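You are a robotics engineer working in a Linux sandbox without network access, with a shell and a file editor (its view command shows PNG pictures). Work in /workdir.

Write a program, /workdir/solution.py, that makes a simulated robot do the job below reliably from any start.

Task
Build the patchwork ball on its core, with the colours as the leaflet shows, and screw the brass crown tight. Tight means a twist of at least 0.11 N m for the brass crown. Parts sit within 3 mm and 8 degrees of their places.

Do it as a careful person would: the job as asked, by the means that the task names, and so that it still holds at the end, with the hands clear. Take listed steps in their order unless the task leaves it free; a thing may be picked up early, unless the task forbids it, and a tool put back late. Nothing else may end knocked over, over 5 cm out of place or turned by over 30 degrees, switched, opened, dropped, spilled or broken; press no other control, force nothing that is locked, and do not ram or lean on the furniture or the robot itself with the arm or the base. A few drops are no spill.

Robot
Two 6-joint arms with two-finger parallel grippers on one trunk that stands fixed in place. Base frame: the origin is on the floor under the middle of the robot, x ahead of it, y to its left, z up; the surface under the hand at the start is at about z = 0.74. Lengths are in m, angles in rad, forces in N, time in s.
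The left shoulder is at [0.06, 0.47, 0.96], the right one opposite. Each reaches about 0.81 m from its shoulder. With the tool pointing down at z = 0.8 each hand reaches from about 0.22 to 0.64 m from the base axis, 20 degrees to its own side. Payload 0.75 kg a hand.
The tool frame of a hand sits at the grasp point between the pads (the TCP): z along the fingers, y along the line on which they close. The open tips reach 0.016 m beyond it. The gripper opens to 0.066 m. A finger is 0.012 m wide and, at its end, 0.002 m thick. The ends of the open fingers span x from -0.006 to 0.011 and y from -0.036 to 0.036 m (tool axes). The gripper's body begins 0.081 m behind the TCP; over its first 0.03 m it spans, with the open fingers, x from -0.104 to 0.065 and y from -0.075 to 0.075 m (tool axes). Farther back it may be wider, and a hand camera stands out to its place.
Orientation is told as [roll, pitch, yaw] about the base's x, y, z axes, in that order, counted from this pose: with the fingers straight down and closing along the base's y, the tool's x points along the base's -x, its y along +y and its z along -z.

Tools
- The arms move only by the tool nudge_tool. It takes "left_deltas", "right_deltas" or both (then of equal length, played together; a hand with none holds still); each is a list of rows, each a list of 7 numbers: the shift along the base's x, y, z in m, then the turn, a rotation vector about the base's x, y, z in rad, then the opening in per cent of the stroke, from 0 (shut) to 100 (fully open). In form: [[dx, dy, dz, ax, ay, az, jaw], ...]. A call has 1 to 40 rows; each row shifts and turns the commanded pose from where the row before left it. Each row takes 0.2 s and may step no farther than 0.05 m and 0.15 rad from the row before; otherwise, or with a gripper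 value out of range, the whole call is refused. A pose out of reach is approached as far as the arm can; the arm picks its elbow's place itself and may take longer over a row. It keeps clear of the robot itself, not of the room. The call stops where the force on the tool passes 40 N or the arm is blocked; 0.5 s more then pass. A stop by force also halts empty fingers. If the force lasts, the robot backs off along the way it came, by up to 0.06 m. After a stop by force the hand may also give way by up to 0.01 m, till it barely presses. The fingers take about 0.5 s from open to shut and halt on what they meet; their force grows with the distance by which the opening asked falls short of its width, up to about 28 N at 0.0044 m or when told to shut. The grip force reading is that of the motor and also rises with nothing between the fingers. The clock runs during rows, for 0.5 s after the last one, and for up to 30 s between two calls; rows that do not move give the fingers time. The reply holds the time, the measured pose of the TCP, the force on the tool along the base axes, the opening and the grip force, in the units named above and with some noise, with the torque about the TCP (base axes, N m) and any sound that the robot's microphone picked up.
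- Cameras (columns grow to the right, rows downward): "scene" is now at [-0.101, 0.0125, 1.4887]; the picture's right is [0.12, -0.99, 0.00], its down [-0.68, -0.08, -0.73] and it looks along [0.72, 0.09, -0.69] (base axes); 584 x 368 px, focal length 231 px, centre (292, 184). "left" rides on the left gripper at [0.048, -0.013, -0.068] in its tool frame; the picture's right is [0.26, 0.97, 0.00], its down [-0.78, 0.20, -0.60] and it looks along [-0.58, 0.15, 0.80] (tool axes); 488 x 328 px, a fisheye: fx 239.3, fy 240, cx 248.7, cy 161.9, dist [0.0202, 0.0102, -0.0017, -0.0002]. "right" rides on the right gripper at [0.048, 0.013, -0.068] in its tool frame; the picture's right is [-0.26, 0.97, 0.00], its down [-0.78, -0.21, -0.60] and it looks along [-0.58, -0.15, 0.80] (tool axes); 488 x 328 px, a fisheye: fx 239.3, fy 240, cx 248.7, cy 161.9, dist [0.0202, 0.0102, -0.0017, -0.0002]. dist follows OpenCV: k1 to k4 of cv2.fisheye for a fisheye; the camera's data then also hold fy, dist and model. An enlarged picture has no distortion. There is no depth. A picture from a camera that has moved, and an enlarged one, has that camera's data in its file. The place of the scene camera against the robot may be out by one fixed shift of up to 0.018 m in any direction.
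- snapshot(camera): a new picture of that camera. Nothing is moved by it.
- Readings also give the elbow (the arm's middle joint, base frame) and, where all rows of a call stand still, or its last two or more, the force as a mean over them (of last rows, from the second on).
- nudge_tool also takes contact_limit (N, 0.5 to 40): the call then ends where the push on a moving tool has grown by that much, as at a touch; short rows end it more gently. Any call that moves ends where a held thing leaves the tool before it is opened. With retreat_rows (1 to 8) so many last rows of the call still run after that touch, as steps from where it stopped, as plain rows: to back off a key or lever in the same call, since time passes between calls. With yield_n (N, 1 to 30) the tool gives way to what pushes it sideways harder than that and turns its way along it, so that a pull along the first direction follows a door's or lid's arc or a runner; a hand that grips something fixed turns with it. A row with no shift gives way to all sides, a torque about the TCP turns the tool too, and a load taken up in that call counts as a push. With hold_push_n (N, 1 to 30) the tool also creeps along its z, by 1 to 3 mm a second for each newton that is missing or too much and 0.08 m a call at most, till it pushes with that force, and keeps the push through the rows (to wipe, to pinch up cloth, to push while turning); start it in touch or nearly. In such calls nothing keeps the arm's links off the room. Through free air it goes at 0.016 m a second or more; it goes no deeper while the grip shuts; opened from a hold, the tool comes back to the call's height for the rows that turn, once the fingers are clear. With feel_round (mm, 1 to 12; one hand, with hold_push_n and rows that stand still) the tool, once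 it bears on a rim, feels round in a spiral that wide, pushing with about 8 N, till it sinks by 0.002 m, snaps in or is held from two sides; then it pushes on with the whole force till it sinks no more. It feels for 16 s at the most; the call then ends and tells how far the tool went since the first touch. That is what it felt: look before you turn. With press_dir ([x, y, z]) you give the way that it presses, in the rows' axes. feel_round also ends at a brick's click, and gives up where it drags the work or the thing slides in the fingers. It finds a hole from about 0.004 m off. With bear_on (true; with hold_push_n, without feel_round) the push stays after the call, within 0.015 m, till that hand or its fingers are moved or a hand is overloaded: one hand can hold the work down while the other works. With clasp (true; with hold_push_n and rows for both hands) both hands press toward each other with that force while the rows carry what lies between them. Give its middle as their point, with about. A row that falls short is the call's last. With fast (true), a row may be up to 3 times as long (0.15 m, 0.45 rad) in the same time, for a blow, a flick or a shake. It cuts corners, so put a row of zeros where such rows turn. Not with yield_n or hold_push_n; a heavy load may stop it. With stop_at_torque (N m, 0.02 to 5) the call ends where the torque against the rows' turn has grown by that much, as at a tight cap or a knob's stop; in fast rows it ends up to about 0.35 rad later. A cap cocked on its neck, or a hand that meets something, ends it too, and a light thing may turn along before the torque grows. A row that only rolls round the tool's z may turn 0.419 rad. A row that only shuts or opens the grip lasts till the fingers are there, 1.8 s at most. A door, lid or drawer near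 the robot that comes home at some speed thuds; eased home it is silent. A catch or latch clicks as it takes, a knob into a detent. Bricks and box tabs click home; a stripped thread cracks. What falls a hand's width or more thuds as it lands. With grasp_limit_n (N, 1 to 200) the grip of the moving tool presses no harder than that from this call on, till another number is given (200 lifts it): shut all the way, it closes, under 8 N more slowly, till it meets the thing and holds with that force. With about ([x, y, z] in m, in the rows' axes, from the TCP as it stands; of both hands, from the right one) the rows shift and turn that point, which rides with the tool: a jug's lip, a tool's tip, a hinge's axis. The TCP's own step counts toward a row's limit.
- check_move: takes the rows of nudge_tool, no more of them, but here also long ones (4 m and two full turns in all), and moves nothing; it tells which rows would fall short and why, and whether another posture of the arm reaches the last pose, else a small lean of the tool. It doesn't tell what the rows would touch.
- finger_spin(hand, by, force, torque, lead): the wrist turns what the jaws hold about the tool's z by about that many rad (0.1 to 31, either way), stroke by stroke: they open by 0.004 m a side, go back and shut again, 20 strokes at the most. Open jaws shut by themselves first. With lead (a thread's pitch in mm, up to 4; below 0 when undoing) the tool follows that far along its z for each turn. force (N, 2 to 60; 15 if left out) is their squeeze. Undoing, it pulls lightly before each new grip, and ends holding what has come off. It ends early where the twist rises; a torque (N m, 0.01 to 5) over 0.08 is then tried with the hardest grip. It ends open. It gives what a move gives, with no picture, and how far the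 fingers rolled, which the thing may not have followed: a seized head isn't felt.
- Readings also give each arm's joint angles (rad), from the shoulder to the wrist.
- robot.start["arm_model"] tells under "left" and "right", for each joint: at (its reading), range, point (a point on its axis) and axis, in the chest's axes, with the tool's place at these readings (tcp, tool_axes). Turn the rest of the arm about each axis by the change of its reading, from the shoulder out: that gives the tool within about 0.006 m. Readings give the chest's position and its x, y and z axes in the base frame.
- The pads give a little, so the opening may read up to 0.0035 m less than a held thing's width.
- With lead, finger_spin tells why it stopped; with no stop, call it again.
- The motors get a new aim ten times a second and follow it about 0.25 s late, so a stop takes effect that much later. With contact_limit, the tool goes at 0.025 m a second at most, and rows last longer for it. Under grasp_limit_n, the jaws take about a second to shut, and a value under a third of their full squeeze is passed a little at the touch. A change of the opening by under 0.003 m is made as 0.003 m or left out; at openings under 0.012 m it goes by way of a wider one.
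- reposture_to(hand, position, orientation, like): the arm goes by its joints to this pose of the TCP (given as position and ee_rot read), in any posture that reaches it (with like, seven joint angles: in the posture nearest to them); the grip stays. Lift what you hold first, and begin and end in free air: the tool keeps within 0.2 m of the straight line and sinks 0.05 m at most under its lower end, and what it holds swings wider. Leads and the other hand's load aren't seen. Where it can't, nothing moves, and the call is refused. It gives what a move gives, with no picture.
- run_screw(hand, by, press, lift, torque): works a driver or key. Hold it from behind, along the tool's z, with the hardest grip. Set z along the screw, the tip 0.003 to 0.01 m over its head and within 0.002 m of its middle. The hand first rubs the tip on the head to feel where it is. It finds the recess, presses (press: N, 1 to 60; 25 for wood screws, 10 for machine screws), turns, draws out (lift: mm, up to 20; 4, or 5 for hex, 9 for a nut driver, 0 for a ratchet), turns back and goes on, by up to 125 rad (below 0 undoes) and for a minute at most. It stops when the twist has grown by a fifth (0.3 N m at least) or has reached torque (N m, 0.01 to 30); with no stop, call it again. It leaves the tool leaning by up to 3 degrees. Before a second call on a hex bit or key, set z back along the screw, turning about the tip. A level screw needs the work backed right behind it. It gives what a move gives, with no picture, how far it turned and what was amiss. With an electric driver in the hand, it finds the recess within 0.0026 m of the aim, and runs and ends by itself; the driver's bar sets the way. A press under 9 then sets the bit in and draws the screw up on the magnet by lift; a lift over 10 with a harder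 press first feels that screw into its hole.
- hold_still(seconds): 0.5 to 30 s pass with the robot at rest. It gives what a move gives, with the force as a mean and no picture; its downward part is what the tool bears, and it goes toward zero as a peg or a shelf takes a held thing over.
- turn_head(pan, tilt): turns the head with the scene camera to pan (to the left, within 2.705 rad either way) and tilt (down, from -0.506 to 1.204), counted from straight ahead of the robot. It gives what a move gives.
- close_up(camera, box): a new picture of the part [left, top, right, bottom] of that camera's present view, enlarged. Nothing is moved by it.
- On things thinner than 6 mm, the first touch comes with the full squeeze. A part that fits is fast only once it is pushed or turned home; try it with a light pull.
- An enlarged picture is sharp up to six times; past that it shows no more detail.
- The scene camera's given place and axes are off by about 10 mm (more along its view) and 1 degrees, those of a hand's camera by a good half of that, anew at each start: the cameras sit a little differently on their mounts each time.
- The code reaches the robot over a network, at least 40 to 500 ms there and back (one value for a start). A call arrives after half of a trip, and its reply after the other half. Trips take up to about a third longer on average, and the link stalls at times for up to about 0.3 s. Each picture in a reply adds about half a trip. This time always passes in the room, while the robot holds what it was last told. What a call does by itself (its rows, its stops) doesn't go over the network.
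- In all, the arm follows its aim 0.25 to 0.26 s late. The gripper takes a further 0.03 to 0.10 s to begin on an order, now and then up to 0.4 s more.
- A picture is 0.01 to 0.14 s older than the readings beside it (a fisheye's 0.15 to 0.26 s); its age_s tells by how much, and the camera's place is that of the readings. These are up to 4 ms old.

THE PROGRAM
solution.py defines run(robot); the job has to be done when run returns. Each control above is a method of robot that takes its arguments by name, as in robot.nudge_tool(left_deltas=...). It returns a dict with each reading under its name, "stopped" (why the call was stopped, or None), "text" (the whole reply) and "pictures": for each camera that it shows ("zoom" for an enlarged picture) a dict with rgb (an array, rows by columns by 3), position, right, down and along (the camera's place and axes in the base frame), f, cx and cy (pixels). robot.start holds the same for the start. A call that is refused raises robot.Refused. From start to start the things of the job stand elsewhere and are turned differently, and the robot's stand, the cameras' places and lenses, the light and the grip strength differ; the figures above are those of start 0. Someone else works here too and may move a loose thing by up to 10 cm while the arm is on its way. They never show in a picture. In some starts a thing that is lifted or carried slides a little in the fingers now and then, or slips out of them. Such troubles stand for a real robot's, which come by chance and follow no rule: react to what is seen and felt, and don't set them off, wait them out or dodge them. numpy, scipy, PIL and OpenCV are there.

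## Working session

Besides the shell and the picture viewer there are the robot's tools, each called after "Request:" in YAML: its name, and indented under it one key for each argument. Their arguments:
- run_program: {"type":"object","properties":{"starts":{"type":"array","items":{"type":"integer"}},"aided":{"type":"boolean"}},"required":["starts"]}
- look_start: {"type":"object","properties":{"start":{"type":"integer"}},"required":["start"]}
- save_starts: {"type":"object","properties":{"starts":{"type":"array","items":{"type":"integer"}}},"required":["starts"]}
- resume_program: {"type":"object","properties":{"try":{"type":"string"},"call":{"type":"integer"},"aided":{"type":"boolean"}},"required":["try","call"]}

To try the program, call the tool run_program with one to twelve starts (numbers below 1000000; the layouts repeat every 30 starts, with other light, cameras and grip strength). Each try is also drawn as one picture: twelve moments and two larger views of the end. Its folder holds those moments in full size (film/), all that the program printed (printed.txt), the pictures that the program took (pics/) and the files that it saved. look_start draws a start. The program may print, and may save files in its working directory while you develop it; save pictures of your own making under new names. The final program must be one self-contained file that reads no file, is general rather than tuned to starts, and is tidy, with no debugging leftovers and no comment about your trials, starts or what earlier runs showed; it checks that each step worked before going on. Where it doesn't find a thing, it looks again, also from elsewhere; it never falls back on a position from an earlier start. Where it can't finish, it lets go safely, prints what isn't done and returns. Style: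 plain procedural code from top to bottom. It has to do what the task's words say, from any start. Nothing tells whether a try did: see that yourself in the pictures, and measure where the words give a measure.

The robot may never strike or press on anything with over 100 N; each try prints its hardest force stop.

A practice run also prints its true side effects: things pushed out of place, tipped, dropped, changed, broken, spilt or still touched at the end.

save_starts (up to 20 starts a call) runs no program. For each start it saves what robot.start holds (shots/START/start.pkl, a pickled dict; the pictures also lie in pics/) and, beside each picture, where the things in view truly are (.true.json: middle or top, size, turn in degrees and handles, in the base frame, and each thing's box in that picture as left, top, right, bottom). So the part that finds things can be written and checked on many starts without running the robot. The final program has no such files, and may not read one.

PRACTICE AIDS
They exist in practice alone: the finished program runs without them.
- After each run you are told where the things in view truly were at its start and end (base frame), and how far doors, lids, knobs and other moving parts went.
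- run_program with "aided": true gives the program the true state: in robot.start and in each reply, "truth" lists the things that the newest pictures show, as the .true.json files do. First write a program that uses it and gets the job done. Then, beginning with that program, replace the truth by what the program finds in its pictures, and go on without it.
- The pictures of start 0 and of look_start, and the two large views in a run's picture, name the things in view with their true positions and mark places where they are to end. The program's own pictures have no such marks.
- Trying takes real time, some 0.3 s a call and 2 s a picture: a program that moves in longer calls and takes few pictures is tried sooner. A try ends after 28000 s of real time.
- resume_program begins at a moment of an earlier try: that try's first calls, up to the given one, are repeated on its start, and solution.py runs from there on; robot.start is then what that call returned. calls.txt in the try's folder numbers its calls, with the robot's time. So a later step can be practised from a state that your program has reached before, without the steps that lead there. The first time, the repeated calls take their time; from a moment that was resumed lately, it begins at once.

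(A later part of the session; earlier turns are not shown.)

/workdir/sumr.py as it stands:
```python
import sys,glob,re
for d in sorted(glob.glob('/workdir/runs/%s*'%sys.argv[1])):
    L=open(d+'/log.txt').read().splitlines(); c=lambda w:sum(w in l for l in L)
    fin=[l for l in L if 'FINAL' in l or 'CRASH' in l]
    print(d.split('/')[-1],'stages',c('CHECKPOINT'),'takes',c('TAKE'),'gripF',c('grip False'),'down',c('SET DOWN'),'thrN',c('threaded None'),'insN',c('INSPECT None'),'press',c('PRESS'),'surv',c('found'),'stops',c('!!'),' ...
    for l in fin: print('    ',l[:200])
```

Request:
run_program:
  starts: [120,121,122,123,124,125,126,127,128,129,130,131]
  aided: true

```text
start 120: the program ran to its end; ended at 1472 s after 643 calls; force stops 0; side effects: none; picture: runs/062_start120/film.png
truly, at the start (base frame, m): ball core stand middle [0.546, -0.087, 0.81], turned 14.0 degrees; red ball segment middle [0.427, 0.257, 0.773], turned 175.0 degrees; blue ball segment middle [0.509, 0.169, 0.773], turned 175.0 degrees; cream ball segment middle [0.434, 0.336, 0.773], turned 175.0 degrees; red ball segment middle [0.524, 0.328, 0.773], turned 175.0 degrees; blue ball segment middle [0.516, 0.248, 0.773], turned 175.0 degrees; cream ball segment middle [0.419, 0.177, 0.773], turned 175.0 degrees; blue ball segment middle [0.425, 0.038, 0.761], turned 168.0 degrees; cream ball segment middle [0.529, -0.417, 0.761], turned 131.0 degrees; red ball segment middle [0.331, -0.238, 0.761], turned -31.0 degrees; blue ball segment middle [0.671, -0.129, 0.761], turned -141.0 degrees; cream ball segment middle [0.533, -0.253, 0.761], turned 88.0 degrees; red ball segment middle [0.425, -0.118, 0.761], turned 101.0 degrees; gold braid ring middle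 [0.675, -0.264, 0.768], turned -90.0 degrees; brass crown middle [0.668, 0.083, 0.756], turned -57.0 degrees; segment peg board middle [0.485, 0.251, 0.757], turned -95.0 degrees
truly, at the end (base frame, m): ball core stand middle [0.298, 0.008, 0.81], turned -37.0 degrees; red ball segment middle [0.324, -0.012, 0.797], turned -38.0 degrees; blue ball segment middle [0.328, 0.021, 0.797], turned 24.0 degrees; cream ball segment middle [0.302, 0.041, 0.797], turned 84.0 degrees; red ball segment middle [0.271, 0.028, 0.797], turned 142.0 degrees; blue ball segment middle [0.267, -0.004, 0.797], turned -158.0 degrees; cream ball segment middle [0.293, -0.025, 0.797], turned -98.0 degrees; blue ball segment middle [0.323, -0.012, 0.849], turned -38.0 degrees; cream ball segment middle [0.328, 0.02, 0.849], turned 22.0 degrees; red ball segment middle [0.293, -0.025, 0.849], turned -99.0 degrees; blue ball segment middle [0.272, 0.029, 0.849], turned 141.0 degrees; cream ball segment middle [0.267, -0.004, 0.849], turned -160.0 degrees; red ball segment middle [0.302, 0.041, 0.849], turned 82.0 degrees; gold braid ring middle [0.297, 0.008, 0.823], turned 36.0 degrees; brass crown middle [0.298, 0.008, 0.886], turned 52.0 degrees
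The ball is built and its crown is tight.

start 121: the program ran to its end; ended at 1422 s after 754 calls; force stops 0; side effects: none; picture: runs/062_start121/film.png
truly, at the start (base frame, m): ball core stand middle [0.723, 0.317, 0.81], turned 128.0 degrees; red ball segment middle [0.435, 0.249, 0.773], turned -154.0 degrees; blue ball segment middle [0.551, 0.217, 0.773], turned -154.0 degrees; cream ball segment middle [0.4, 0.321, 0.773], turned -154.0 degrees; red ball segment middle [0.48, 0.361, 0.773], turned -154.0 degrees; blue ball segment middle [0.516, 0.289, 0.773], turned -154.0 degrees; cream ball segment middle [0.471, 0.177, 0.773], turned -154.0 degrees; blue ball segment middle [0.558, -0.366, 0.761], turned -59.0 degrees; cream ball segment middle [0.703, -0.323, 0.761], turned -155.0 degrees; red ball segment middle [0.336, -0.275, 0.761], turned -69.0 degrees; blue ball segment middle [0.551, -0.083, 0.761], turned 131.0 degrees; cream ball segment middle [0.439, -0.267, 0.761], turned 27.0 degrees; red ball segment middle [0.382, -0.114, 0.761], turned 78.0 degrees; gold braid ring middle [0.57, -0.215, 0.768], turned -91.0 degrees; brass crown middle [0.386, 0.001, 0.756], turned 131.0 degrees; segment peg board middle [0.488, 0.275, 0.757], turned -64.0 degrees
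truly, at the end (base frame, m): ball core stand middle [0.234, -0.038, 0.81], turned 94.0 degrees; red ball segment middle [0.204, -0.024, 0.797], turned 155.0 degrees; cream ball segment middle [0.236, -0.071, 0.797], turned -85.0 degrees; red ball segment middle [0.263, -0.053, 0.797], turned -25.0 degrees; blue ball segment middle [0.206, -0.056, 0.797], turned -145.0 degrees; cream ball segment middle [0.231, -0.005, 0.797], turned 96.0 degrees; blue ball segment middle [0.204, -0.023, 0.849], turned 153.0 degrees; cream ball segment middle [0.206, -0.056, 0.849], turned -146.0 degrees; red ball segment middle [0.231, -0.005, 0.849], turned 93.0 degrees; blue ball segment middle [0.263, -0.053, 0.849], turned -27.0 degrees; cream ball segment middle [0.261, -0.02, 0.849], turned 33.0 degrees; red ball segment middle [0.235, -0.071, 0.849], turned -87.0 degrees; gold braid ring middle [0.233, -0.038, 0.823], turned 161.0 degrees; brass crown middle [0.234, -0.038, 0.886], turned 66.0 degrees
The ball is built and its crown is tight.

start 122: the program ran to its end; ended at 1375 s after 662 calls; force stops 0; side effects: none; picture: runs/062_start122/film.png
truly, at the start (base frame, m): ball core stand middle [0.632, -0.146, 0.81], turned -3.0 degrees; red ball segment middle [0.406, 0.186, 0.773], turned 174.0 degrees; blue ball segment middle [0.487, 0.097, 0.773], turned 174.0 degrees; cream ball segment middle [0.414, 0.266, 0.773], turned 174.0 degrees; red ball segment middle [0.504, 0.256, 0.773], turned 174.0 degrees; blue ball segment middle [0.495, 0.177, 0.773], turned 174.0 degrees; cream ball segment middle [0.397, 0.107, 0.773], turned 174.0 degrees; blue ball segment middle [0.505, -0.545, 0.761], turned -173.0 degrees; cream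 ball segment middle [0.508, -0.155, 0.761], turned 59.0 degrees; red ball segment middle [0.507, 0.007, 0.761], turned 7.0 degrees; blue ball segment middle [0.455, -0.409, 0.761], turned 47.0 degrees; cream ball segment middle [0.6, -0.375, 0.761], turned -152.0 degrees; red ball segment middle [0.362, -0.203, 0.761], turned 95.0 degrees; gold braid ring middle [0.714, -0.292, 0.768], turned -84.0 degrees; brass crown middle [0.671, 0.134, 0.756], turned 50.0 degrees; segment peg board middle [0.464, 0.18, 0.757], turned -96.0 degrees
truly, at the end (base frame, m): ball core stand middle [0.288, -0.008, 0.81], turned -28.0 degrees; red ball segment middle [0.26, -0.026, 0.797], turned -148.0 degrees; blue ball segment middle [0.287, 0.025, 0.797], turned 92.0 degrees; cream ball segment middle [0.259, 0.007, 0.797], turned 152.0 degrees; red ball segment middle [0.316, 0.009, 0.797], turned 32.0 degrees; blue ball segment middle [0.289, -0.041, 0.797], turned -89.0 degrees; cream ball segment middle [0.317, -0.024, 0.797], turned -28.0 degrees; blue ball segment middle [0.26, -0.025, 0.849], turned -148.0 degrees; cream ball segment middle [0.289, -0.041, 0.849], turned -88.0 degrees; red ball segment middle [0.317, -0.024, 0.849], turned -27.0 degrees; blue ball segment middle [0.316, 0.009, 0.849], turned 32.0 degrees; cream ball segment middle [0.287, 0.024, 0.849], turned 92.0 degrees; red ball segment middle [0.259, 0.008, 0.849], turned 151.0 degrees; gold braid ring middle [0.288, -0.008, 0.823], turned -73.0 degrees; brass crown middle [0.288, -0.008, 0.886], turned 62.0 degrees
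The ball is built and its crown is tight.

start 123: the program ran to its end; ended at 1322 s after 694 calls; force stops 0; side effects: none; picture: runs/062_start123/film.png
truly, at the start (base frame, m): ball core stand middle [0.564, -0.073, 0.81], turned -90.0 degrees; red ball segment middle [0.422, 0.231, 0.773], turned -163.0 degrees; blue ball segment middle [0.531, 0.18, 0.773], turned -163.0 degrees; cream ball segment middle [0.399, 0.308, 0.773], turned -163.0 degrees; red ball segment middle [0.485, 0.333, 0.773], turned -163.0 degrees; blue ball segment middle [0.508, 0.257, 0.773], turned -163.0 degrees; cream ball segment middle [0.445, 0.154, 0.773], turned -163.0 degrees; blue ball segment middle [0.442, 0.042, 0.761], turned -178.0 degrees; cream ball segment middle [0.533, -0.503, 0.761], turned -68.0 degrees; red ball segment middle [0.566, 0.042, 0.761], turned 23.0 degrees; blue ball segment middle [0.674, -0.055, 0.761], turned 5.0 degrees; cream ball segment middle [0.329, -0.055, 0.761], turned 46.0 degrees; red ball segment middle [0.534, -0.19, 0.761], turned 48.0 degrees; gold braid ring middle [0.756, -0.246, 0.768], turned -101.0 degrees; brass crown middle [0.66, 0.068, 0.756], turned -21.0 degrees; segment peg board middle [0.478, 0.248, 0.757], turned -73.0 degrees
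truly, at the end (base frame, m): ball core stand middle [0.281, 0.014, 0.81], turned -137.0 degrees; red ball segment middle [0.313, 0.005, 0.797], turned -15.0 degrees; blue ball segment middle [0.305, 0.037, 0.797], turned 44.0 degrees; cream ball segment middle [0.289, -0.018, 0.797], turned -77.0 degrees; red ball segment middle [0.25, 0.024, 0.797], turned 161.0 degrees; blue ball segment middle [0.257, -0.009, 0.797], turned -139.0 degrees; cream ball segment middle [0.274, 0.046, 0.797], turned 102.0 degrees; blue ball segment middle [0.313, 0.003, 0.849], turned -19.0 degrees; cream ball segment middle [0.256, -0.008, 0.849], turned -140.0 degrees; red ball segment middle [0.288, -0.018, 0.849], turned -78.0 degrees; blue ball segment middle [0.25, 0.024, 0.849], turned 158.0 degrees; cream ball segment middle [0.306, 0.035, 0.849], turned 39.0 degrees; red ball segment middle [0.275, 0.046, 0.849], turned 99.0 degrees; gold braid ring middle [0.282, 0.013, 0.823], turned 91.0 degrees; brass crown middle [0.281, 0.014, 0.886], turned -106.0 degrees
The ball is built and its crown is tight.

start 124: the program ran to its end; ended at 1284 s after 685 calls; force stops 0; side effects: none; picture: runs/062_start124/film.png
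truly, at the start (base frame, m): ball core stand middle [0.609, -0.081, 0.81], turned 85.0 degrees; red ball segment middle [0.46, 0.154, 0.773], turned -180.0 degrees; blue ball segment middle [0.55, 0.074, 0.773], turned -180.0 degrees; cream ball segment middle [0.46, 0.234, 0.773], turned -180.0 degrees; red ball segment middle [0.55, 0.234, 0.773], turned -180.0 degrees; blue ball segment middle [0.55, 0.154, 0.773], turned -180.0 degrees; cream ball segment middle [0.46, 0.074, 0.773], turned -180.0 degrees; blue ball segment middle [0.352, -0.151, 0.761], turned -14.0 degrees; cream ball segment middle [0.467, -0.163, 0.761], turned -46.0 degrees; red ball segment middle [0.51, -0.329, 0.761], turned -158.0 degrees; blue ball segment middle [0.617, -0.497, 0.761], turned -17.0 degrees; cream ball segment middle [0.391, -0.437, 0.761], turned 4.0 degrees; red ball segment middle [0.394, -0.337, 0.761], turned -83.0 degrees; gold braid ring middle [0.636, -0.255, 0.768], turned -67.0 degrees; brass crown middle [0.433, -0.062, 0.756], turned 85.0 degrees; segment peg board middle [0.519, 0.154, 0.757], turned -90.0 degrees
truly, at the end (base frame, m): ball core stand middle [0.297, -0.016, 0.81], turned 84.0 degrees; red ball segment middle [0.267, -0.03, 0.797], turned -157.0 degrees; blue ball segment middle [0.294, -0.049, 0.797], turned -96.0 degrees; cream ball segment middle [0.324, -0.036, 0.797], turned -37.0 degrees; red ball segment middle [0.328, -0.003, 0.797], turned 22.0 degrees; blue ball segment middle [0.301, 0.016, 0.797], turned 83.0 degrees; cream ball segment middle [0.271, 0.004, 0.797], turned 142.0 degrees; blue ball segment middle [0.328, -0.003, 0.849], turned 24.0 degrees; cream ball segment middle [0.301, 0.017, 0.849], turned 84.0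 degrees; red ball segment middle [0.271, 0.003, 0.849], turned 144.0 degrees; blue ball segment middle [0.268, -0.029, 0.849], turned -156.0 degrees; cream ball segment middle [0.294, -0.049, 0.849], turned -95.0 degrees; red ball segment middle [0.324, -0.035, 0.849], turned -36.0 degrees; gold braid ring middle [0.298, -0.016, 0.823], turned 161.0 degrees; brass crown middle [0.297, -0.016, 0.886], turned 76.0 degrees
The ball is built and its crown is tight.

start 125: the program ran to its end; ended at 6538 s after 3442 calls; force stops 0; side effects: ball cream1 is still touched; ball ring is still touched; picture: runs/062_start125/film.png
truly, at the start (base frame, m): ball core stand middle [0.439, -0.042, 0.81], turned 95.0 degrees; red ball segment middle [0.551, 0.219, 0.773], turned 172.0 degrees; blue ball segment middle [0.628, 0.127, 0.773], turned 172.0 degrees; cream ball segment middle [0.562, 0.298, 0.773], turned 172.0 degrees; red ball segment middle [0.651, 0.285, 0.773], turned 172.0 degrees; blue ball segment middle [0.64, 0.206, 0.773], turned 172.0 degrees; cream ball segment middle [0.539, 0.14, 0.773], turned 172.0 degrees; blue ball segment middle [0.669, -0.229, 0.761], turned -74.0 degrees; cream ball segment middle [0.617, -0.488, 0.761], turned 0.0 degrees; red ball segment middle [0.535, -0.159, 0.761], turned 159.0 degrees; blue ball segment middle [0.628, -0.093, 0.761], turned -18.0 degrees; cream ball segment middle [0.238, -0.323, 0.761], turned 171.0 degrees; red ball segment middle [0.408, -0.233, 0.761], turned -87.0 degrees; gold braid ring middle [0.556, -0.328, 0.768], turned -101.0 degrees; brass crown middle [0.641, 0.023, 0.756], turned 146.0 degrees
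truly, at the end (base frame, m): ball core stand middle [0.226, -0.033, 0.812], turned 106.0 degrees; red ball segment middle [0.247, -0.009, 0.798], turned 50.0 degrees; blue ball segment middle [0.236, -0.065, 0.799], turned -69.0 degrees; cream ball segment middle [0.258, -0.041, 0.798], turned -11.0 degrees; red ball segment middle [0.204, -0.059, 0.801], turned -127.0 degrees; blue ball segment middle [0.216, -0.002, 0.799], turned 110.0 degrees; cream ball segment middle [0.194, -0.026, 0.808], turned 169.0 degrees; blue ball segment middle [0.206, -0.057, 0.86], turned -130.0 degrees; cream ball segment middle [0.617, -0.488, 0.761], turned 0.0 degrees; red ball segment middle [0.535, -0.159, 0.761], turned 159.0 degrees; blue ball segment middle [0.253, -0.012, 0.853], turned 32.0 degrees; cream ball segment middle [0.238, -0.323, 0.761], turned 171.0 degrees; red ball segment middle [0.408, -0.233, 0.761], turned -87.0 degrees; gold braid ring middle [0.227, -0.033, 0.83], turned -19.0 degrees; brass crown middle [0.641, 0.023, 0.756], turned 146.0 degrees
Stopped: the blue part can't be found. Not yet fitted: crown, cream, red, blue, red, cream.

start 126: the program ran to its end; ended at 1330 s after 706 calls; force stops 0; side effects: none; picture: runs/062_start126/film.png
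truly, at the start (base frame, m): ball core stand middle [0.652, 0.103, 0.81], turned 84.0 degrees; red ball segment middle [0.411, 0.303, 0.773], turned -156.0 degrees; blue ball segment middle [0.526, 0.266, 0.773], turned -156.0 degrees; cream ball segment middle [0.379, 0.376, 0.773], turned -156.0 degrees; red ball segment middle [0.461, 0.413, 0.773], turned -156.0 degrees; blue ball segment middle [0.493, 0.34, 0.773], turned -156.0 degrees; cream ball segment middle [0.444, 0.23, 0.773], turned -156.0 degrees; blue ball segment middle [0.346, 0.004, 0.761], turned 88.0 degrees; cream ball segment middle [0.567, -0.359, 0.761], turned 128.0 degrees; red ball segment middle [0.365, -0.087, 0.761], turned 166.0 degrees; blue ball segment middle [0.571, -0.037, 0.761], turned -73.0 degrees; cream ball segment middle [0.456, -0.023, 0.761], turned 72.0 degrees; red ball segment middle [0.521, -0.148, 0.761], turned -33.0 degrees; gold braid ring middle [0.638, -0.153, 0.768], turned -82.0 degrees; brass crown middle [0.667, 0.351, 0.756], turned 4.0 degrees; segment peg board middle [0.465, 0.327, 0.757], turned -66.0 degrees
truly, at the end (base frame, m): ball core stand middle [0.269, 0.004, 0.81], turned 46.0 degrees; red ball segment middle [0.236, 0.012, 0.797], turned 168.0 degrees; blue ball segment middle [0.292, 0.028, 0.797], turned 46.0 degrees; cream ball segment middle [0.278, -0.027, 0.797], turned -74.0 degrees; red ball segment middle [0.301, -0.004, 0.797], turned -15.0 degrees; blue ball segment middle [0.246, -0.02, 0.797], turned -134.0 degrees; cream ball segment middle [0.259, 0.036, 0.797], turned 108.0 degrees; blue ball segment middle [0.301, -0.004, 0.849], turned -14.0 degrees; cream ball segment middle [0.292, 0.027, 0.849], turned 46.0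 degrees; red ball segment middle [0.277, -0.027, 0.849], turned -74.0 degrees; blue ball segment middle [0.237, 0.013, 0.849], turned 165.0 degrees; cream ball segment middle [0.246, -0.019, 0.849], turned -135.0 degrees; red ball segment middle [0.26, 0.036, 0.849], turned 106.0 degrees; gold braid ring middle [0.269, 0.005, 0.823], turned -38.0 degrees; brass crown middle [0.269, 0.004, 0.886], turned -46.0 degrees; segment peg board middle [0.462, 0.33, 0.757], turned -66.0 degrees
The ball is built and its crown is tight.

start 127: the program ran to its end; ended at 1287 s after 651 calls; force stops 0; side effects: none; picture: runs/062_start127/film.png
truly, at the start (base frame, m): ball core stand middle [0.527, -0.014, 0.81], turned -54.0 degrees; red ball segment middle [0.392, 0.245, 0.773], turned 164.0 degrees; blue ball segment middle [0.456, 0.143, 0.773], turned 164.0 degrees; cream ball segment middle [0.414, 0.321, 0.773], turned 164.0 degrees; red ball segment middle [0.501, 0.296, 0.773], turned 164.0 degrees; blue ball segment middle [0.479, 0.22, 0.773], turned 164.0 degrees; cream ball segment middle [0.37, 0.168, 0.773], turned 164.0 degrees; blue ball segment middle [0.479, -0.291, 0.761], turned -76.0 degrees; cream ball segment middle [0.44, -0.404, 0.761], turned 48.0 degrees; red ball segment middle [0.329, -0.047, 0.761], turned 18.0 degrees; blue ball segment middle [0.571, -0.271, 0.761], turned 77.0 degrees; cream ball segment middle [0.596, -0.156, 0.761], turned 21.0 degrees; red ball segment middle [0.624, -0.426, 0.761], turned 104.0 degrees; gold braid ring middle [0.722, -0.265, 0.768], turned -101.0 degrees; brass crown middle [0.667, 0.222, 0.756], turned 42.0 degrees; segment peg board middle [0.449, 0.228, 0.757],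 turned -106.0 degrees
truly, at the end (base frame, m): ball core stand middle [0.291, 0.013, 0.81], turned -87.0 degrees; red ball segment middle [0.32, -0.002, 0.797], turned -26.0 degrees; blue ball segment middle [0.263, -0.006, 0.797], turned -146.0 degrees; cream ball segment middle [0.289, 0.045, 0.797], turned 93.0 degrees; red ball segment middle [0.262, 0.028, 0.797], turned 153.0 degrees; blue ball segment middle [0.319, 0.031, 0.797], turned 34.0 degrees; cream ball segment middle [0.293, -0.02, 0.797], turned -86.0 degrees; blue ball segment middle [0.32, -0.003, 0.849], turned -26.0 degrees; cream ball segment middle [0.319, 0.03, 0.849], turned 34.0 degrees; red ball segment middle [0.293, -0.021, 0.849], turned -87.0 degrees; blue ball segment middle [0.262, 0.028, 0.849], turned 151.0 degrees; cream ball segment middle [0.263, -0.005, 0.849], turned -150.0 degrees; red ball segment middle [0.29, 0.045, 0.849], turned 93.0 degrees; gold braid ring middle [0.291, 0.012, 0.823], turned 77.0 degrees; brass crown middle [0.291, 0.013, 0.886], turned -10.0 degrees
The ball is built and its crown is tight.

start 128: the program ran to its end; ended at 1545 s after 830 calls; force stops 0; side effects: none; picture: runs/062_start128/film.png
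truly, at the start (base frame, m): ball core stand middle [0.532, 0.125, 0.81], turned 63.0 degrees; red ball segment middle [0.377, 0.338, 0.773], turned -146.0 degrees; blue ball segment middle [0.496, 0.321, 0.773], turned -146.0 degrees; cream ball segment middle [0.332, 0.404, 0.773], turned -146.0 degrees; red ball segment middle [0.407, 0.454, 0.773], turned -146.0 degrees; blue ball segment middle [0.451, 0.388, 0.773], turned -146.0 degrees; cream ball segment middle [0.421, 0.271, 0.773], turned -146.0 degrees; blue ball segment middle [0.373, -0.29, 0.761], turned -27.0 degrees; cream ball segment middle [0.45, -0.047, 0.761], turned 90.0 degrees; red ball segment middle [0.328, -0.044, 0.761], turned 113.0 degrees; blue ball segment middle [0.66, 0.046, 0.761], turned -2.0 degrees; cream ball segment middle [0.71, -0.131, 0.761], turned 55.0 degrees; red ball segment middle [0.368, 0.08, 0.761], turned -106.0 degrees; gold braid ring middle [0.591, -0.076, 0.768], turned -86.0 degrees; brass crown middle [0.686, 0.136, 0.756], turned -114.0 degrees; segment peg board middle [0.426, 0.37, 0.757], turned -56.0 degrees
truly, at the end (base frame, m): ball core stand middle [0.303, 0.016, 0.81], turned 42.0 degrees; red ball segment middle [0.272, 0.027, 0.797], turned 160.0 degrees; blue ball segment middle [0.277, -0.005, 0.797], turned -142.0 degrees; cream ball segment middle [0.309, -0.017, 0.797], turned -81.0 degrees; red ball segment middle [0.334, 0.005, 0.797], turned -22.0 degrees; blue ball segment middle [0.328, 0.037, 0.797], turned 39.0 degrees; cream ball segment middle [0.297, 0.048, 0.797], turned 101.0 degrees; blue ball segment middle [0.334, 0.004, 0.849], turned -20.0 degrees; cream ball segment middle [0.278, -0.006, 0.849], turned -141.0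 degrees; red ball segment middle [0.297, 0.048, 0.849], turned 101.0 degrees; blue ball segment middle [0.272, 0.026, 0.849], turned 160.0 degrees; cream ball segment middle [0.328, 0.037, 0.849], turned 41.0 degrees; red ball segment middle [0.309, -0.017, 0.849], turned -80.0 degrees; gold braid ring middle [0.303, 0.016, 0.823], turned 52.0 degrees; brass crown middle [0.303, 0.016, 0.886], turned 170.0 degrees; segment peg board middle [0.419, 0.376, 0.757], turned -56.0 degrees
The ball is built and its crown is tight.

start 129: the program ran to its end; ended at 1430 s after 748 calls; force stops 0; side effects: none; picture: runs/062_start129/film.png
truly, at the start (base frame, m): ball core stand middle [0.631, 0.086, 0.81], turned 57.0 degrees; red ball segment middle [0.485, 0.307, 0.773], turned 179.0 degrees; blue ball segment middle [0.573, 0.225, 0.773], turned 179.0 degrees; cream ball segment middle [0.487, 0.387, 0.773], turned 179.0 degrees; red ball segment middle [0.577, 0.385, 0.773], turned 179.0 degrees; blue ball segment middle [0.575, 0.305, 0.773], turned 179.0 degrees; cream ball segment middle [0.483, 0.227, 0.773], turned 179.0 degrees; blue ball segment middle [0.349, -0.151, 0.761], turned -25.0 degrees; cream ball segment middle [0.687, -0.239, 0.761], turned -1.0 degrees; red ball segment middle [0.53, -0.152, 0.761], turned -74.0 degrees; blue ball segment middle [0.396, -0.006, 0.761], turned -27.0 degrees; cream ball segment middle [0.493, -0.052, 0.761], turned 126.0 degrees; red ball segment middle [0.379, -0.295, 0.761], turned -170.0 degrees; gold braid ring middle [0.665, -0.1, 0.768], turned -90.0 degrees; brass crown middle [0.461, 0.106, 0.756], turned 88.0 degrees; segment peg board middle [0.544, 0.305, 0.757],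 turned -91.0 degrees
truly, at the end (base frame, m): ball core stand middle [0.279, 0.004, 0.81], turned 49.0 degrees; red ball segment middle [0.257, -0.021, 0.797], turned -130.0 degrees; blue ball segment middle [0.268, 0.036, 0.797], turned 110.0 degrees; cream ball segment middle [0.246, 0.01, 0.797], turned 171.0 degrees; red ball segment middle [0.301, 0.029, 0.797], turned 49.0 degrees; blue ball segment middle [0.29, -0.027, 0.797], turned -70.0 degrees; cream ball segment middle [0.311, -0.002, 0.797], turned -11.0 degrees; blue ball segment middle [0.257, -0.021, 0.849], turned -131.0 degrees; cream ball segment middle [0.289, -0.027, 0.849], turned -71.0 degrees; red ball segment middle [0.31, -0.002, 0.849], turned -12.0 degrees; blue ball segment middle [0.3, 0.03, 0.849], turned 49.0 degrees; cream ball segment middle [0.269, 0.035, 0.849], turned 109.0 degrees; red ball segment middle [0.246, 0.01, 0.849], turned 170.0 degrees; gold braid ring middle [0.28, 0.004, 0.823], turned -15.0 degrees; brass crown middle [0.279, 0.004, 0.886], turned 68.0 degrees; yellow fabric tile middle [0.42, -0.816, 0.752], turned -3.0 degrees
The ball is built and its crown is tight.

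start 130: the program ran to its end; ended at 1257 s after 637 calls; force stops 0; side effects: none; picture: runs/062_start130/film.png
truly, at the start (base frame, m): ball core stand middle [0.408, 0.047, 0.81], turned 4.0 degrees; red ball segment middle [0.457, 0.287, 0.773], turned -179.0 degrees; blue ball segment middle [0.549, 0.209, 0.773], turned -179.0 degrees; cream ball segment middle [0.456, 0.367, 0.773], turned -179.0 degrees; red ball segment middle [0.546, 0.369, 0.773], turned -179.0 degrees; blue ball segment middle [0.547, 0.289, 0.773], turned -179.0 degrees; cream ball segment middle [0.459, 0.207, 0.773], turned -179.0 degrees; blue ball segment middle [0.708, -0.146, 0.761], turned 18.0 degrees; cream ball segment middle [0.524, -0.361, 0.761], turned -33.0 degrees; red ball segment middle [0.341, -0.255, 0.761], turned 86.0 degrees; blue ball segment middle [0.286, -0.073, 0.761], turned 93.0 degrees; cream ball segment middle [0.664, -0.263, 0.761], turned -174.0 degrees; red ball segment middle [0.352, -0.147, 0.761], turned -71.0 degrees; gold braid ring middle [0.595, -0.151, 0.768], turned -95.0 degrees; brass crown middle [0.599, -0.004, 0.756], turned 56.0 degrees; segment peg board middle [0.516, 0.288, 0.757], turned -89.0 degrees
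truly, at the end (base frame, m): ball core stand middle [0.285, 0.015, 0.81], turned -10.0 degrees; red ball segment middle [0.307, 0.04, 0.797], turned 50.0 degrees; blue ball segment middle [0.274, 0.046, 0.797], turned 111.0 degrees; cream ball segment middle [0.253, 0.021, 0.797], turned 170.0 degrees; red ball segment middle [0.264, -0.011, 0.797], turned -130.0 degrees; blue ball segment middle [0.296, -0.016, 0.797], turned -71.0 degrees; cream ball segment middle [0.318, 0.009, 0.797], turned -11.0 degrees; blue ball segment middle [0.306, 0.04, 0.849], turned 51.0 degrees; cream ball segment middle [0.274, 0.046, 0.849], turned 110.0 degrees; red ball segment middle [0.253, 0.021, 0.849], turned 170.0 degrees; blue ball segment middle [0.263, -0.01, 0.849], turned -132.0 degrees; cream ball segment middle [0.296, -0.016, 0.849], turned -71.0 degrees; red ball segment middle [0.318, 0.009, 0.849], turned -10.0 degrees; gold braid ring middle [0.285, 0.015, 0.823], turned 159.0 degrees; brass crown middle [0.285, 0.015, 0.886], turned -116.0 degrees
The ball is built and its crown is tight.

start 131: the program ran to its end; ended at 1280 s after 650 calls; force stops 0; side effects: none; picture: runs/062_start131/film.png
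truly, at the start (base frame, m): ball core stand middle [0.653, -0.155, 0.81], turned 105.0 degrees; red ball segment middle [0.375, 0.172, 0.773], turned 166.0 degrees; blue ball segment middle [0.443, 0.073, 0.773], turned 166.0 degrees; cream ball segment middle [0.394, 0.25, 0.773], turned 166.0 degrees; red ball segment middle [0.481, 0.228, 0.773], turned 166.0 degrees; blue ball segment middle [0.462, 0.151, 0.773], turned 166.0 degrees; cream ball segment middle [0.356, 0.094, 0.773], turned 166.0 degrees; blue ball segment middle [0.43, -0.545, 0.761], turned 145.0 degrees; cream ball segment middle [0.612, -0.504, 0.761], turned 126.0 degrees; red ball segment middle [0.471, -0.221, 0.761], turned -28.0 degrees; blue ball segment middle [0.371, -0.311, 0.761], turned 47.0 degrees; cream ball segment middle [0.339, -0.078, 0.761], turned 153.0 degrees; red ball segment middle [0.28, -0.324, 0.761], turned 25.0 degrees; gold braid ring middle [0.667, -0.321, 0.768], turned -91.0 degrees; brass crown middle [0.608, 0.041, 0.756], turned 21.0 degrees; segment peg board middle [0.432, 0.158, 0.757], turned -104.0 degrees
truly, at the end (base frame, m): ball core stand middle [0.27, -0.001, 0.81], turned 97.0 degrees; red ball segment middle [0.301, -0.014, 0.797], turned -22.0 degrees; blue ball segment middle [0.243, -0.021, 0.797], turned -144.0 degrees; cream ball segment middle [0.266, 0.032, 0.797], turned 97.0 degrees; red ball segment middle [0.24, 0.012, 0.797], turned 157.0 degrees; blue ball segment middle [0.296, 0.019, 0.797], turned 37.0 degrees; cream ball segment middle [0.274, -0.034, 0.797], turned -82.0 degrees; blue ball segment middle [0.239, 0.011, 0.849], turned 157.0 degrees; cream ball segment middle [0.297, 0.018, 0.849], turned 37.0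 degrees; red ball segment middle [0.267, 0.031, 0.849], turned 97.0 degrees; blue ball segment middle [0.3, -0.014, 0.849], turned -23.0 degrees; cream ball segment middle [0.243, -0.021, 0.849], turned -143.0 degrees; red ball segment middle [0.274, -0.034, 0.849], turned -82.0 degrees; gold braid ring middle [0.27, -0.002, 0.823], turned 67.0 degrees; brass crown middle [0.27, -0.001, 0.886], turned -47.0 degrees
The ball is built and its crown is tight.
```

```bash
cd /workdir && python3 sumr.py 062 2>&1 | cut -c1-200; ls -ld --time-style=full-iso runs/062_*/log.txt | awk '{print $7,$9}' | cut -c1-8,19-50
```

```text
062_start120 stages 14 takes 19 gripF 0 down 3 thrN 0 insN 0 press 0 surv 5 stops 1 moved 5 The ball is built and its crown is tight.
      643 1472  FINAL r-1 b+1 c+1 r-1 b-1 c-1 b-1 c-1 r-1 b-2 c-3 r-2 ([0.0, 0.0, 130.0], 52.0, 0, 'core', [0.298, 0.008], -37.0) cpu 69
062_start121 stages 14 takes 26 gripF 2 down 3 thrN 0 insN 0 press 0 surv 5 stops 1 moved 7 The ball is built and its crown is tight.
      754 1421  FINAL c+2 r+1 b+1 c+1 r+1 b-1 r-1 b-1 c+0 r-1 b-1 c-1 ([0.0, 0.0, 130.0], 66.0, 0, 'core', [0.234, -0.038], 94.0) cpu 77
062_start122 stages 14 takes 22 gripF 2 down 3 thrN 0 insN 0 press 0 surv 8 stops 1 moved 4 The ball is built and its crown is tight.
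      662 1375  FINAL c+0 r+0 b+0 c+0 r+0 b-1 r+1 b+0 c+0 r-1 b+0 c+0 ([0.0, 0.0, 130.0], 62.0, 0, 'core', [0.288, -0.008], -28.0) cpu 77
062_start123 stages 14 takes 22 gripF 1 down 4 thrN 0 insN 0 press 1 surv 5 stops 1 moved 5 The ball is built and its crown is tight.
      694 1322  FINAL b-2 c+0 r+2 b+1 c-1 r-2 c-3 r-1 b-2 c-4 r-4 b-5 ([0.0, 0.0, 130.0], -106.0, 0, 'core', [0.281, 0.014], -137.0) cpu 75
062_start124 stages 14 takes 21 gripF 0 down 3 thrN 1 insN 0 press 0 surv 10 stops 3 moved 8 The ball is built and its crown is tight.
      685 1284  FINAL b-1 c-2 r-1 b+0 c-1 r-2 c+0 r+0 b+0 c+1 r+0 b+0 ([0.0, 0.0, 130.0], 76.0, 0, 'core', [0.297, -0.016], 84.0) cpu 80
062_start125 stages 9 takes 72 gripF 30 down 7 thrN 0 insN 0 press 82 surv 84 stops 57 moved 2 Stopped: the blue part can't be found. Not yet fitted: crown, cream, red, blue, red, cream.
     3442 6537  CRASH le "solution.py", line 1834, in fit_part olution.py", line 1745, in bring_to_seat le "solution.py", line 1224, in find_any Stopped: the blue part can't be found. Not yet fitted: 
     3442 6537  FINAL c(off)z19 c(off)z19 r(off)z19 r(off)z19 b+4 c+3z66 r+7z59 b+5 c+3 r+4 b+4z118 b-14z111 ([415.0, 56.0, -2.0], 146.0, 0, 'core', [0.226, -0.033], 106.0) cpu 601
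062_start126 stages 14 takes 23 gripF 1 down 5 thrN 2 insN 0 press 0 surv 8 stops 1 moved 3 The ball is built and its crown is tight.
      706 1330  FINAL b+0 c+2 r+2 b+0 c+0 r-1 c+0 r+0 b-1 c-1 r+0 b+0 ([0.0, 0.0, 130.0], -46.0, 0, 'core', [0.269, 0.004], 46.0) cpu 75
062_start127 stages 14 takes 20 gripF 0 down 3 thrN 0 insN 0 press 0 surv 6 stops 2 moved 3 The ball is built and its crown is tight.
      651 1287  FINAL c+1 r+1 b+1 c+0 r+0 b+1 r+0 b+1 c+1 r+0 b-2 c-3 ([0.0, 0.0, 130.0], -10.0, 0, 'core', [0.291, 0.013], -87.0) cpu 75
062_start128 stages 14 takes 27 gripF 1 down 8 thrN 2 insN 0 press 3 surv 6 stops 1 moved 2 The ball is built and its crown is tight.
      830 1545  FINAL b-3 c-1 r-2 b-4 c-3 r-4 c-1 r-1 b-2 c-3 r-2 b-2 ([0.0, 0.0, 130.0], 170.0, 0, 'core', [0.303, 0.016], 42.0) cpu 86
062_start129 stages 14 takes 23 gripF 0 down 4 thrN 1 insN 2 press 0 surv 10 stops 2 moved 5 The ball is built and its crown is tight.
      748 1430  FINAL r+0 b+1 c+2 r+1 b+1 c+0 b+0 c+0 r+1 b+0 c+0 r-1 ([0.0, 0.0, 130.0], 68.0, 0, 'core', [0.279, 0.004], 49.0) cpu 83
062_start130 stages 14 takes 20 gripF 2 down 3 thrN 0 insN 0 press 0 surv 5 stops 1 moved 3 The ball is built and its crown is tight.
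      637 1257  FINAL c-1 r+0 b+1 c+0 r+0 b-1 r+0 b+1 c+0 r+0 b-2 c-1 ([0.0, 0.0, 130.0], -116.0, 0, 'core', [0.285, 0.015], -10.0) cpu 69
062_start131 stages 14 takes 20 gripF 0 down 3 thrN 0 insN 0 press 0 surv 5 stops 1 moved 5 The ball is built and its crown is tight.
      650 1280  FINAL c+0 r+0 b-1 c+1 r+1 b+0 r+0 b+0 c+0 r+1 b+0 c+0 ([0.0, 0.0, 130.0], -47.0, 0, 'core', [0.27, -0.001], 97.0) cpu 68
18:08:53 runs/062_start120/log.txt
18:08:48 runs/062_start121/log.txt
18:07:45 runs/062_start122/log.txt
18:08:23 runs/062_start123/log.txt
18:07:47 runs/062_start124/log.txt
20:24:55 runs/062_start125/log.txt
18:07:21 runs/062_start126/log.txt
18:06:32 runs/062_start127/log.txt
18:11:51 runs/062_start128/log.txt
18:09:44 runs/062_start129/log.txt
18:06:07 runs/062_start130/log.txt
18:06:46 runs/062_start131/log.txt
```

```bash
cd /workdir && F='colour 0\.\|settle\|look_in_hand\|stirred\|check_core\|measure_core'; grep -v "$F" runs/062_start125/log.txt | grep "=====\|threaded\|INSPECT\|PRESS\|grip False\|!!\|moved\|GONE\|REFIND\|calib\|STRAIGHT\|PULL\|pulled\|yaws" | cut -c1-170 | head -75
```

```text
   0    0  ===== prepare 
  11    8  REFIND CORE
  39   74  REFIND CORE
  47   81  calib True [-1.5 -0.1  0.2  3.4 -1.  -2.2] [-1.  -0.2  0.1  2.2  0.8  0.9] [438.7 -42.7  34.8] [0.439, -0.042, 0.81]
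  52   92  PULL to [288.   0.]
  69  110   ~~ moved ball core stand [0.439, -0.042, 0.81] [0.292, -0.006, 0.81] 93.0 0 hand 0.15
  73  121  pulled [288.3  -4.9]
  81  127  REFIND CORE
  91  135  ~~ moved ball core stand [0.288, -0.004, 0.81] [0.216, -0.005, 0.81] 97.0 0 hand 0.14
  92  140  REFIND CORE
 100  146  REFIND CORE
 107  149  calib False [-1.5 -0.1  0.2  3.4 -1.  -2.2] [-1.  -0.2  0.1  2.2  0.8  0.9] [ 141897.  -163046.5    6126.8] [0.216, -0.005, 0.81]
 107  149  PULL to [280.   0.]
 111  158    !! nudge_tool [('right hand out of reach, approached as far as the arm can', "row 4 (row 4: the arm would meet the robot's body; short by 0.01 m and 0.0 rad)
 117  167    !! nudge_tool [('right hand out of reach, approached as far as the arm can', "row 2 (row 2: the arm would meet the robot's body; short by 0.003 m and 0.0 rad
 119  171   grip False w 61.9/45.5
 119  171   REFIND CORE
 133  195   REFIND CORE
 141  201   calib True [-1.4 -0.1  0.3  3.3 -1.  -2.2] [-1.   0.1 -0.3  2.2  1.   0.9] [216.3  -3.6  36.3] [0.216, -0.005, 0.81]
 141  201  pulled [216.3  -3.6]
 148  204  PULL to [280.   0.]
 152  212    !! nudge_tool [('right hand out of reach, approached as far as the arm can', "row 4 (row 4: the arm would meet the robot's body; short by 0.01 m and 0.0 rad)
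 154  215    !! nudge_tool [('right hand out of reach, approached as far as the arm can', "row 1 (row 1: the arm would meet the robot's body; short by 0.003 m and 0.0 rad
 160  224   grip False w 61.9/45.5
 160  224   REFIND CORE
 174  248   REFIND CORE
 182  255   calib True [-1.4 -0.1  0.3  3.3 -1.  -2.1] [-1.   0.2 -0.5  2.2  1.   0.9] [216.6  -3.   36.4] [0.216, -0.005, 0.81]
 182  255  pulled [216.6  -3. ]
 189  257  PULL to [280.   0.]
 193  265    !! nudge_tool [('right hand out of reach, approached as far as the arm can', "row 4 (row 4: the arm would meet the robot's body; short by 0.01 m and 0.0 rad)
 194  266    !! nudge_tool [('right hand out of reach, approached as far as the arm can', "row 2 (row 2: the arm would meet the robot's body; short by 0.003 m and 0.0 rad
 201  277   grip False w 61.9/45.5
 201  277   REFIND CORE
 215  302   REFIND CORE
 223  308   calib True [-1.4 -0.1  0.3  3.3 -1.  -2.1] [-1.   0.2 -0.6  2.3  1.1  0.8] [216.7  -2.7  36.4] [0.216, -0.005, 0.81]
 223  308  pulled [216.7  -2.7]
 230  310  PULL to [280.   0.]
 234  318    !! nudge_tool [('right hand out of reach, approached as far as the arm can', "row 4 (row 4: the arm would meet the robot's body; short by 0.01 m and 0.0 rad)
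 237  323    !! nudge_tool [('right hand out of reach, approached as far as the arm can', "row 3 (row 3: the arm would meet the robot's body; short by 0.003 m and 0.0 rad
 242  331   grip False w 61.9/45.5
 242  331   REFIND CORE
 256  355   REFIND CORE
 264  362   calib True [-1.3 -0.2  0.3  3.3 -1.  -2.1] [-1.   0.3 -0.7  2.3  1.1  0.9] [217.   -2.2  36.4] [0.216, -0.005, 0.81]
 264  362  pulled [217.   -2.2]
 271  364  PULL to [280.   0.]
 275  372    !! nudge_tool [('right hand out of reach, approached as far as the arm can', "row 4 (row 4: the arm would meet the robot's body; short by 0.01 m and 0.0 rad)
 279  379    !! nudge_tool [('right hand out of reach, approached as far as the arm can', "row 2 (row 2: the arm would meet the robot's body; short by 0.003 m and 0.0 rad
 283  385   grip False w 61.9/45.5
 283  385   REFIND CORE
 297  410   REFIND CORE
 305  417   calib True [-1.3 -0.2  0.3  3.3 -1.  -2.1] [-1.   0.2 -0.7  2.2  1.1  0.9] [216.8  -2.3  36.4] [0.216, -0.005, 0.81]
 305  417  pulled [216.8  -2.3]
 312  419  PULL to [280.   0.]
 316  427    !! nudge_tool [('right hand out of reach, approached as far as the arm can', "row 3 (row 3: the arm would meet the robot's body; short by 0.005 m and 0.0 rad
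 320  434    !! nudge_tool [('right hand out of reach, approached as far as the arm can', "row 2 (row 2: the arm would meet the robot's body; short by 0.003 m and 0.0 rad
 324  440   grip False w 61.9/45.5
 324  440   REFIND CORE
 338  465   REFIND CORE
 346  472   calib True [-1.4 -0.2  0.3  3.3 -1.  -2.1] [-1.   0.2 -0.6  2.2  1.1  0.9] [216.8  -2.5  36.4] [0.216, -0.005, 0.81]
 346  472  pulled [216.8  -2.5]
 353  474  PULL to [280.   0.]
 357  482    !! nudge_tool [('right hand out of reach, approached as far as the arm can', "row 4 (row 4: the arm would meet the robot's body; short by 0.01 m and 0.0 rad)
 365  495   grip False w 61.9/45.5
 365  495   REFIND CORE
 379  520   REFIND CORE
 387  527   calib True [-1.4 -0.2  0.3  3.3 -1.  -2.1] [-1.   0.2 -0.6  2.3  1.1  0.9] [216.7  -2.6  36.4] [0.216, -0.005, 0.81]
 387  527  pulled [216.7  -2.6]
 394  530  PULL to [280.   0.]
 398  537    !! nudge_tool [('right hand out of reach, approached as far as the arm can', "row 4 (row 4: the arm would meet the robot's body; short by 0.01 m and 0.0 rad)
 406  550   grip False w 61.9/45.5
 406  550   REFIND CORE
 420  576   REFIND CORE
 428  583   calib True [-1.4 -0.2  0.3  3.3 -1.  -2.1] [-1.   0.2 -0.6  2.2  1.1  0.9] [216.7  -2.5  36.4] [0.216, -0.005, 0.81]
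 428  583  pulled [216.7  -2.5]
 435  586  PULL to [280.   0.]
```

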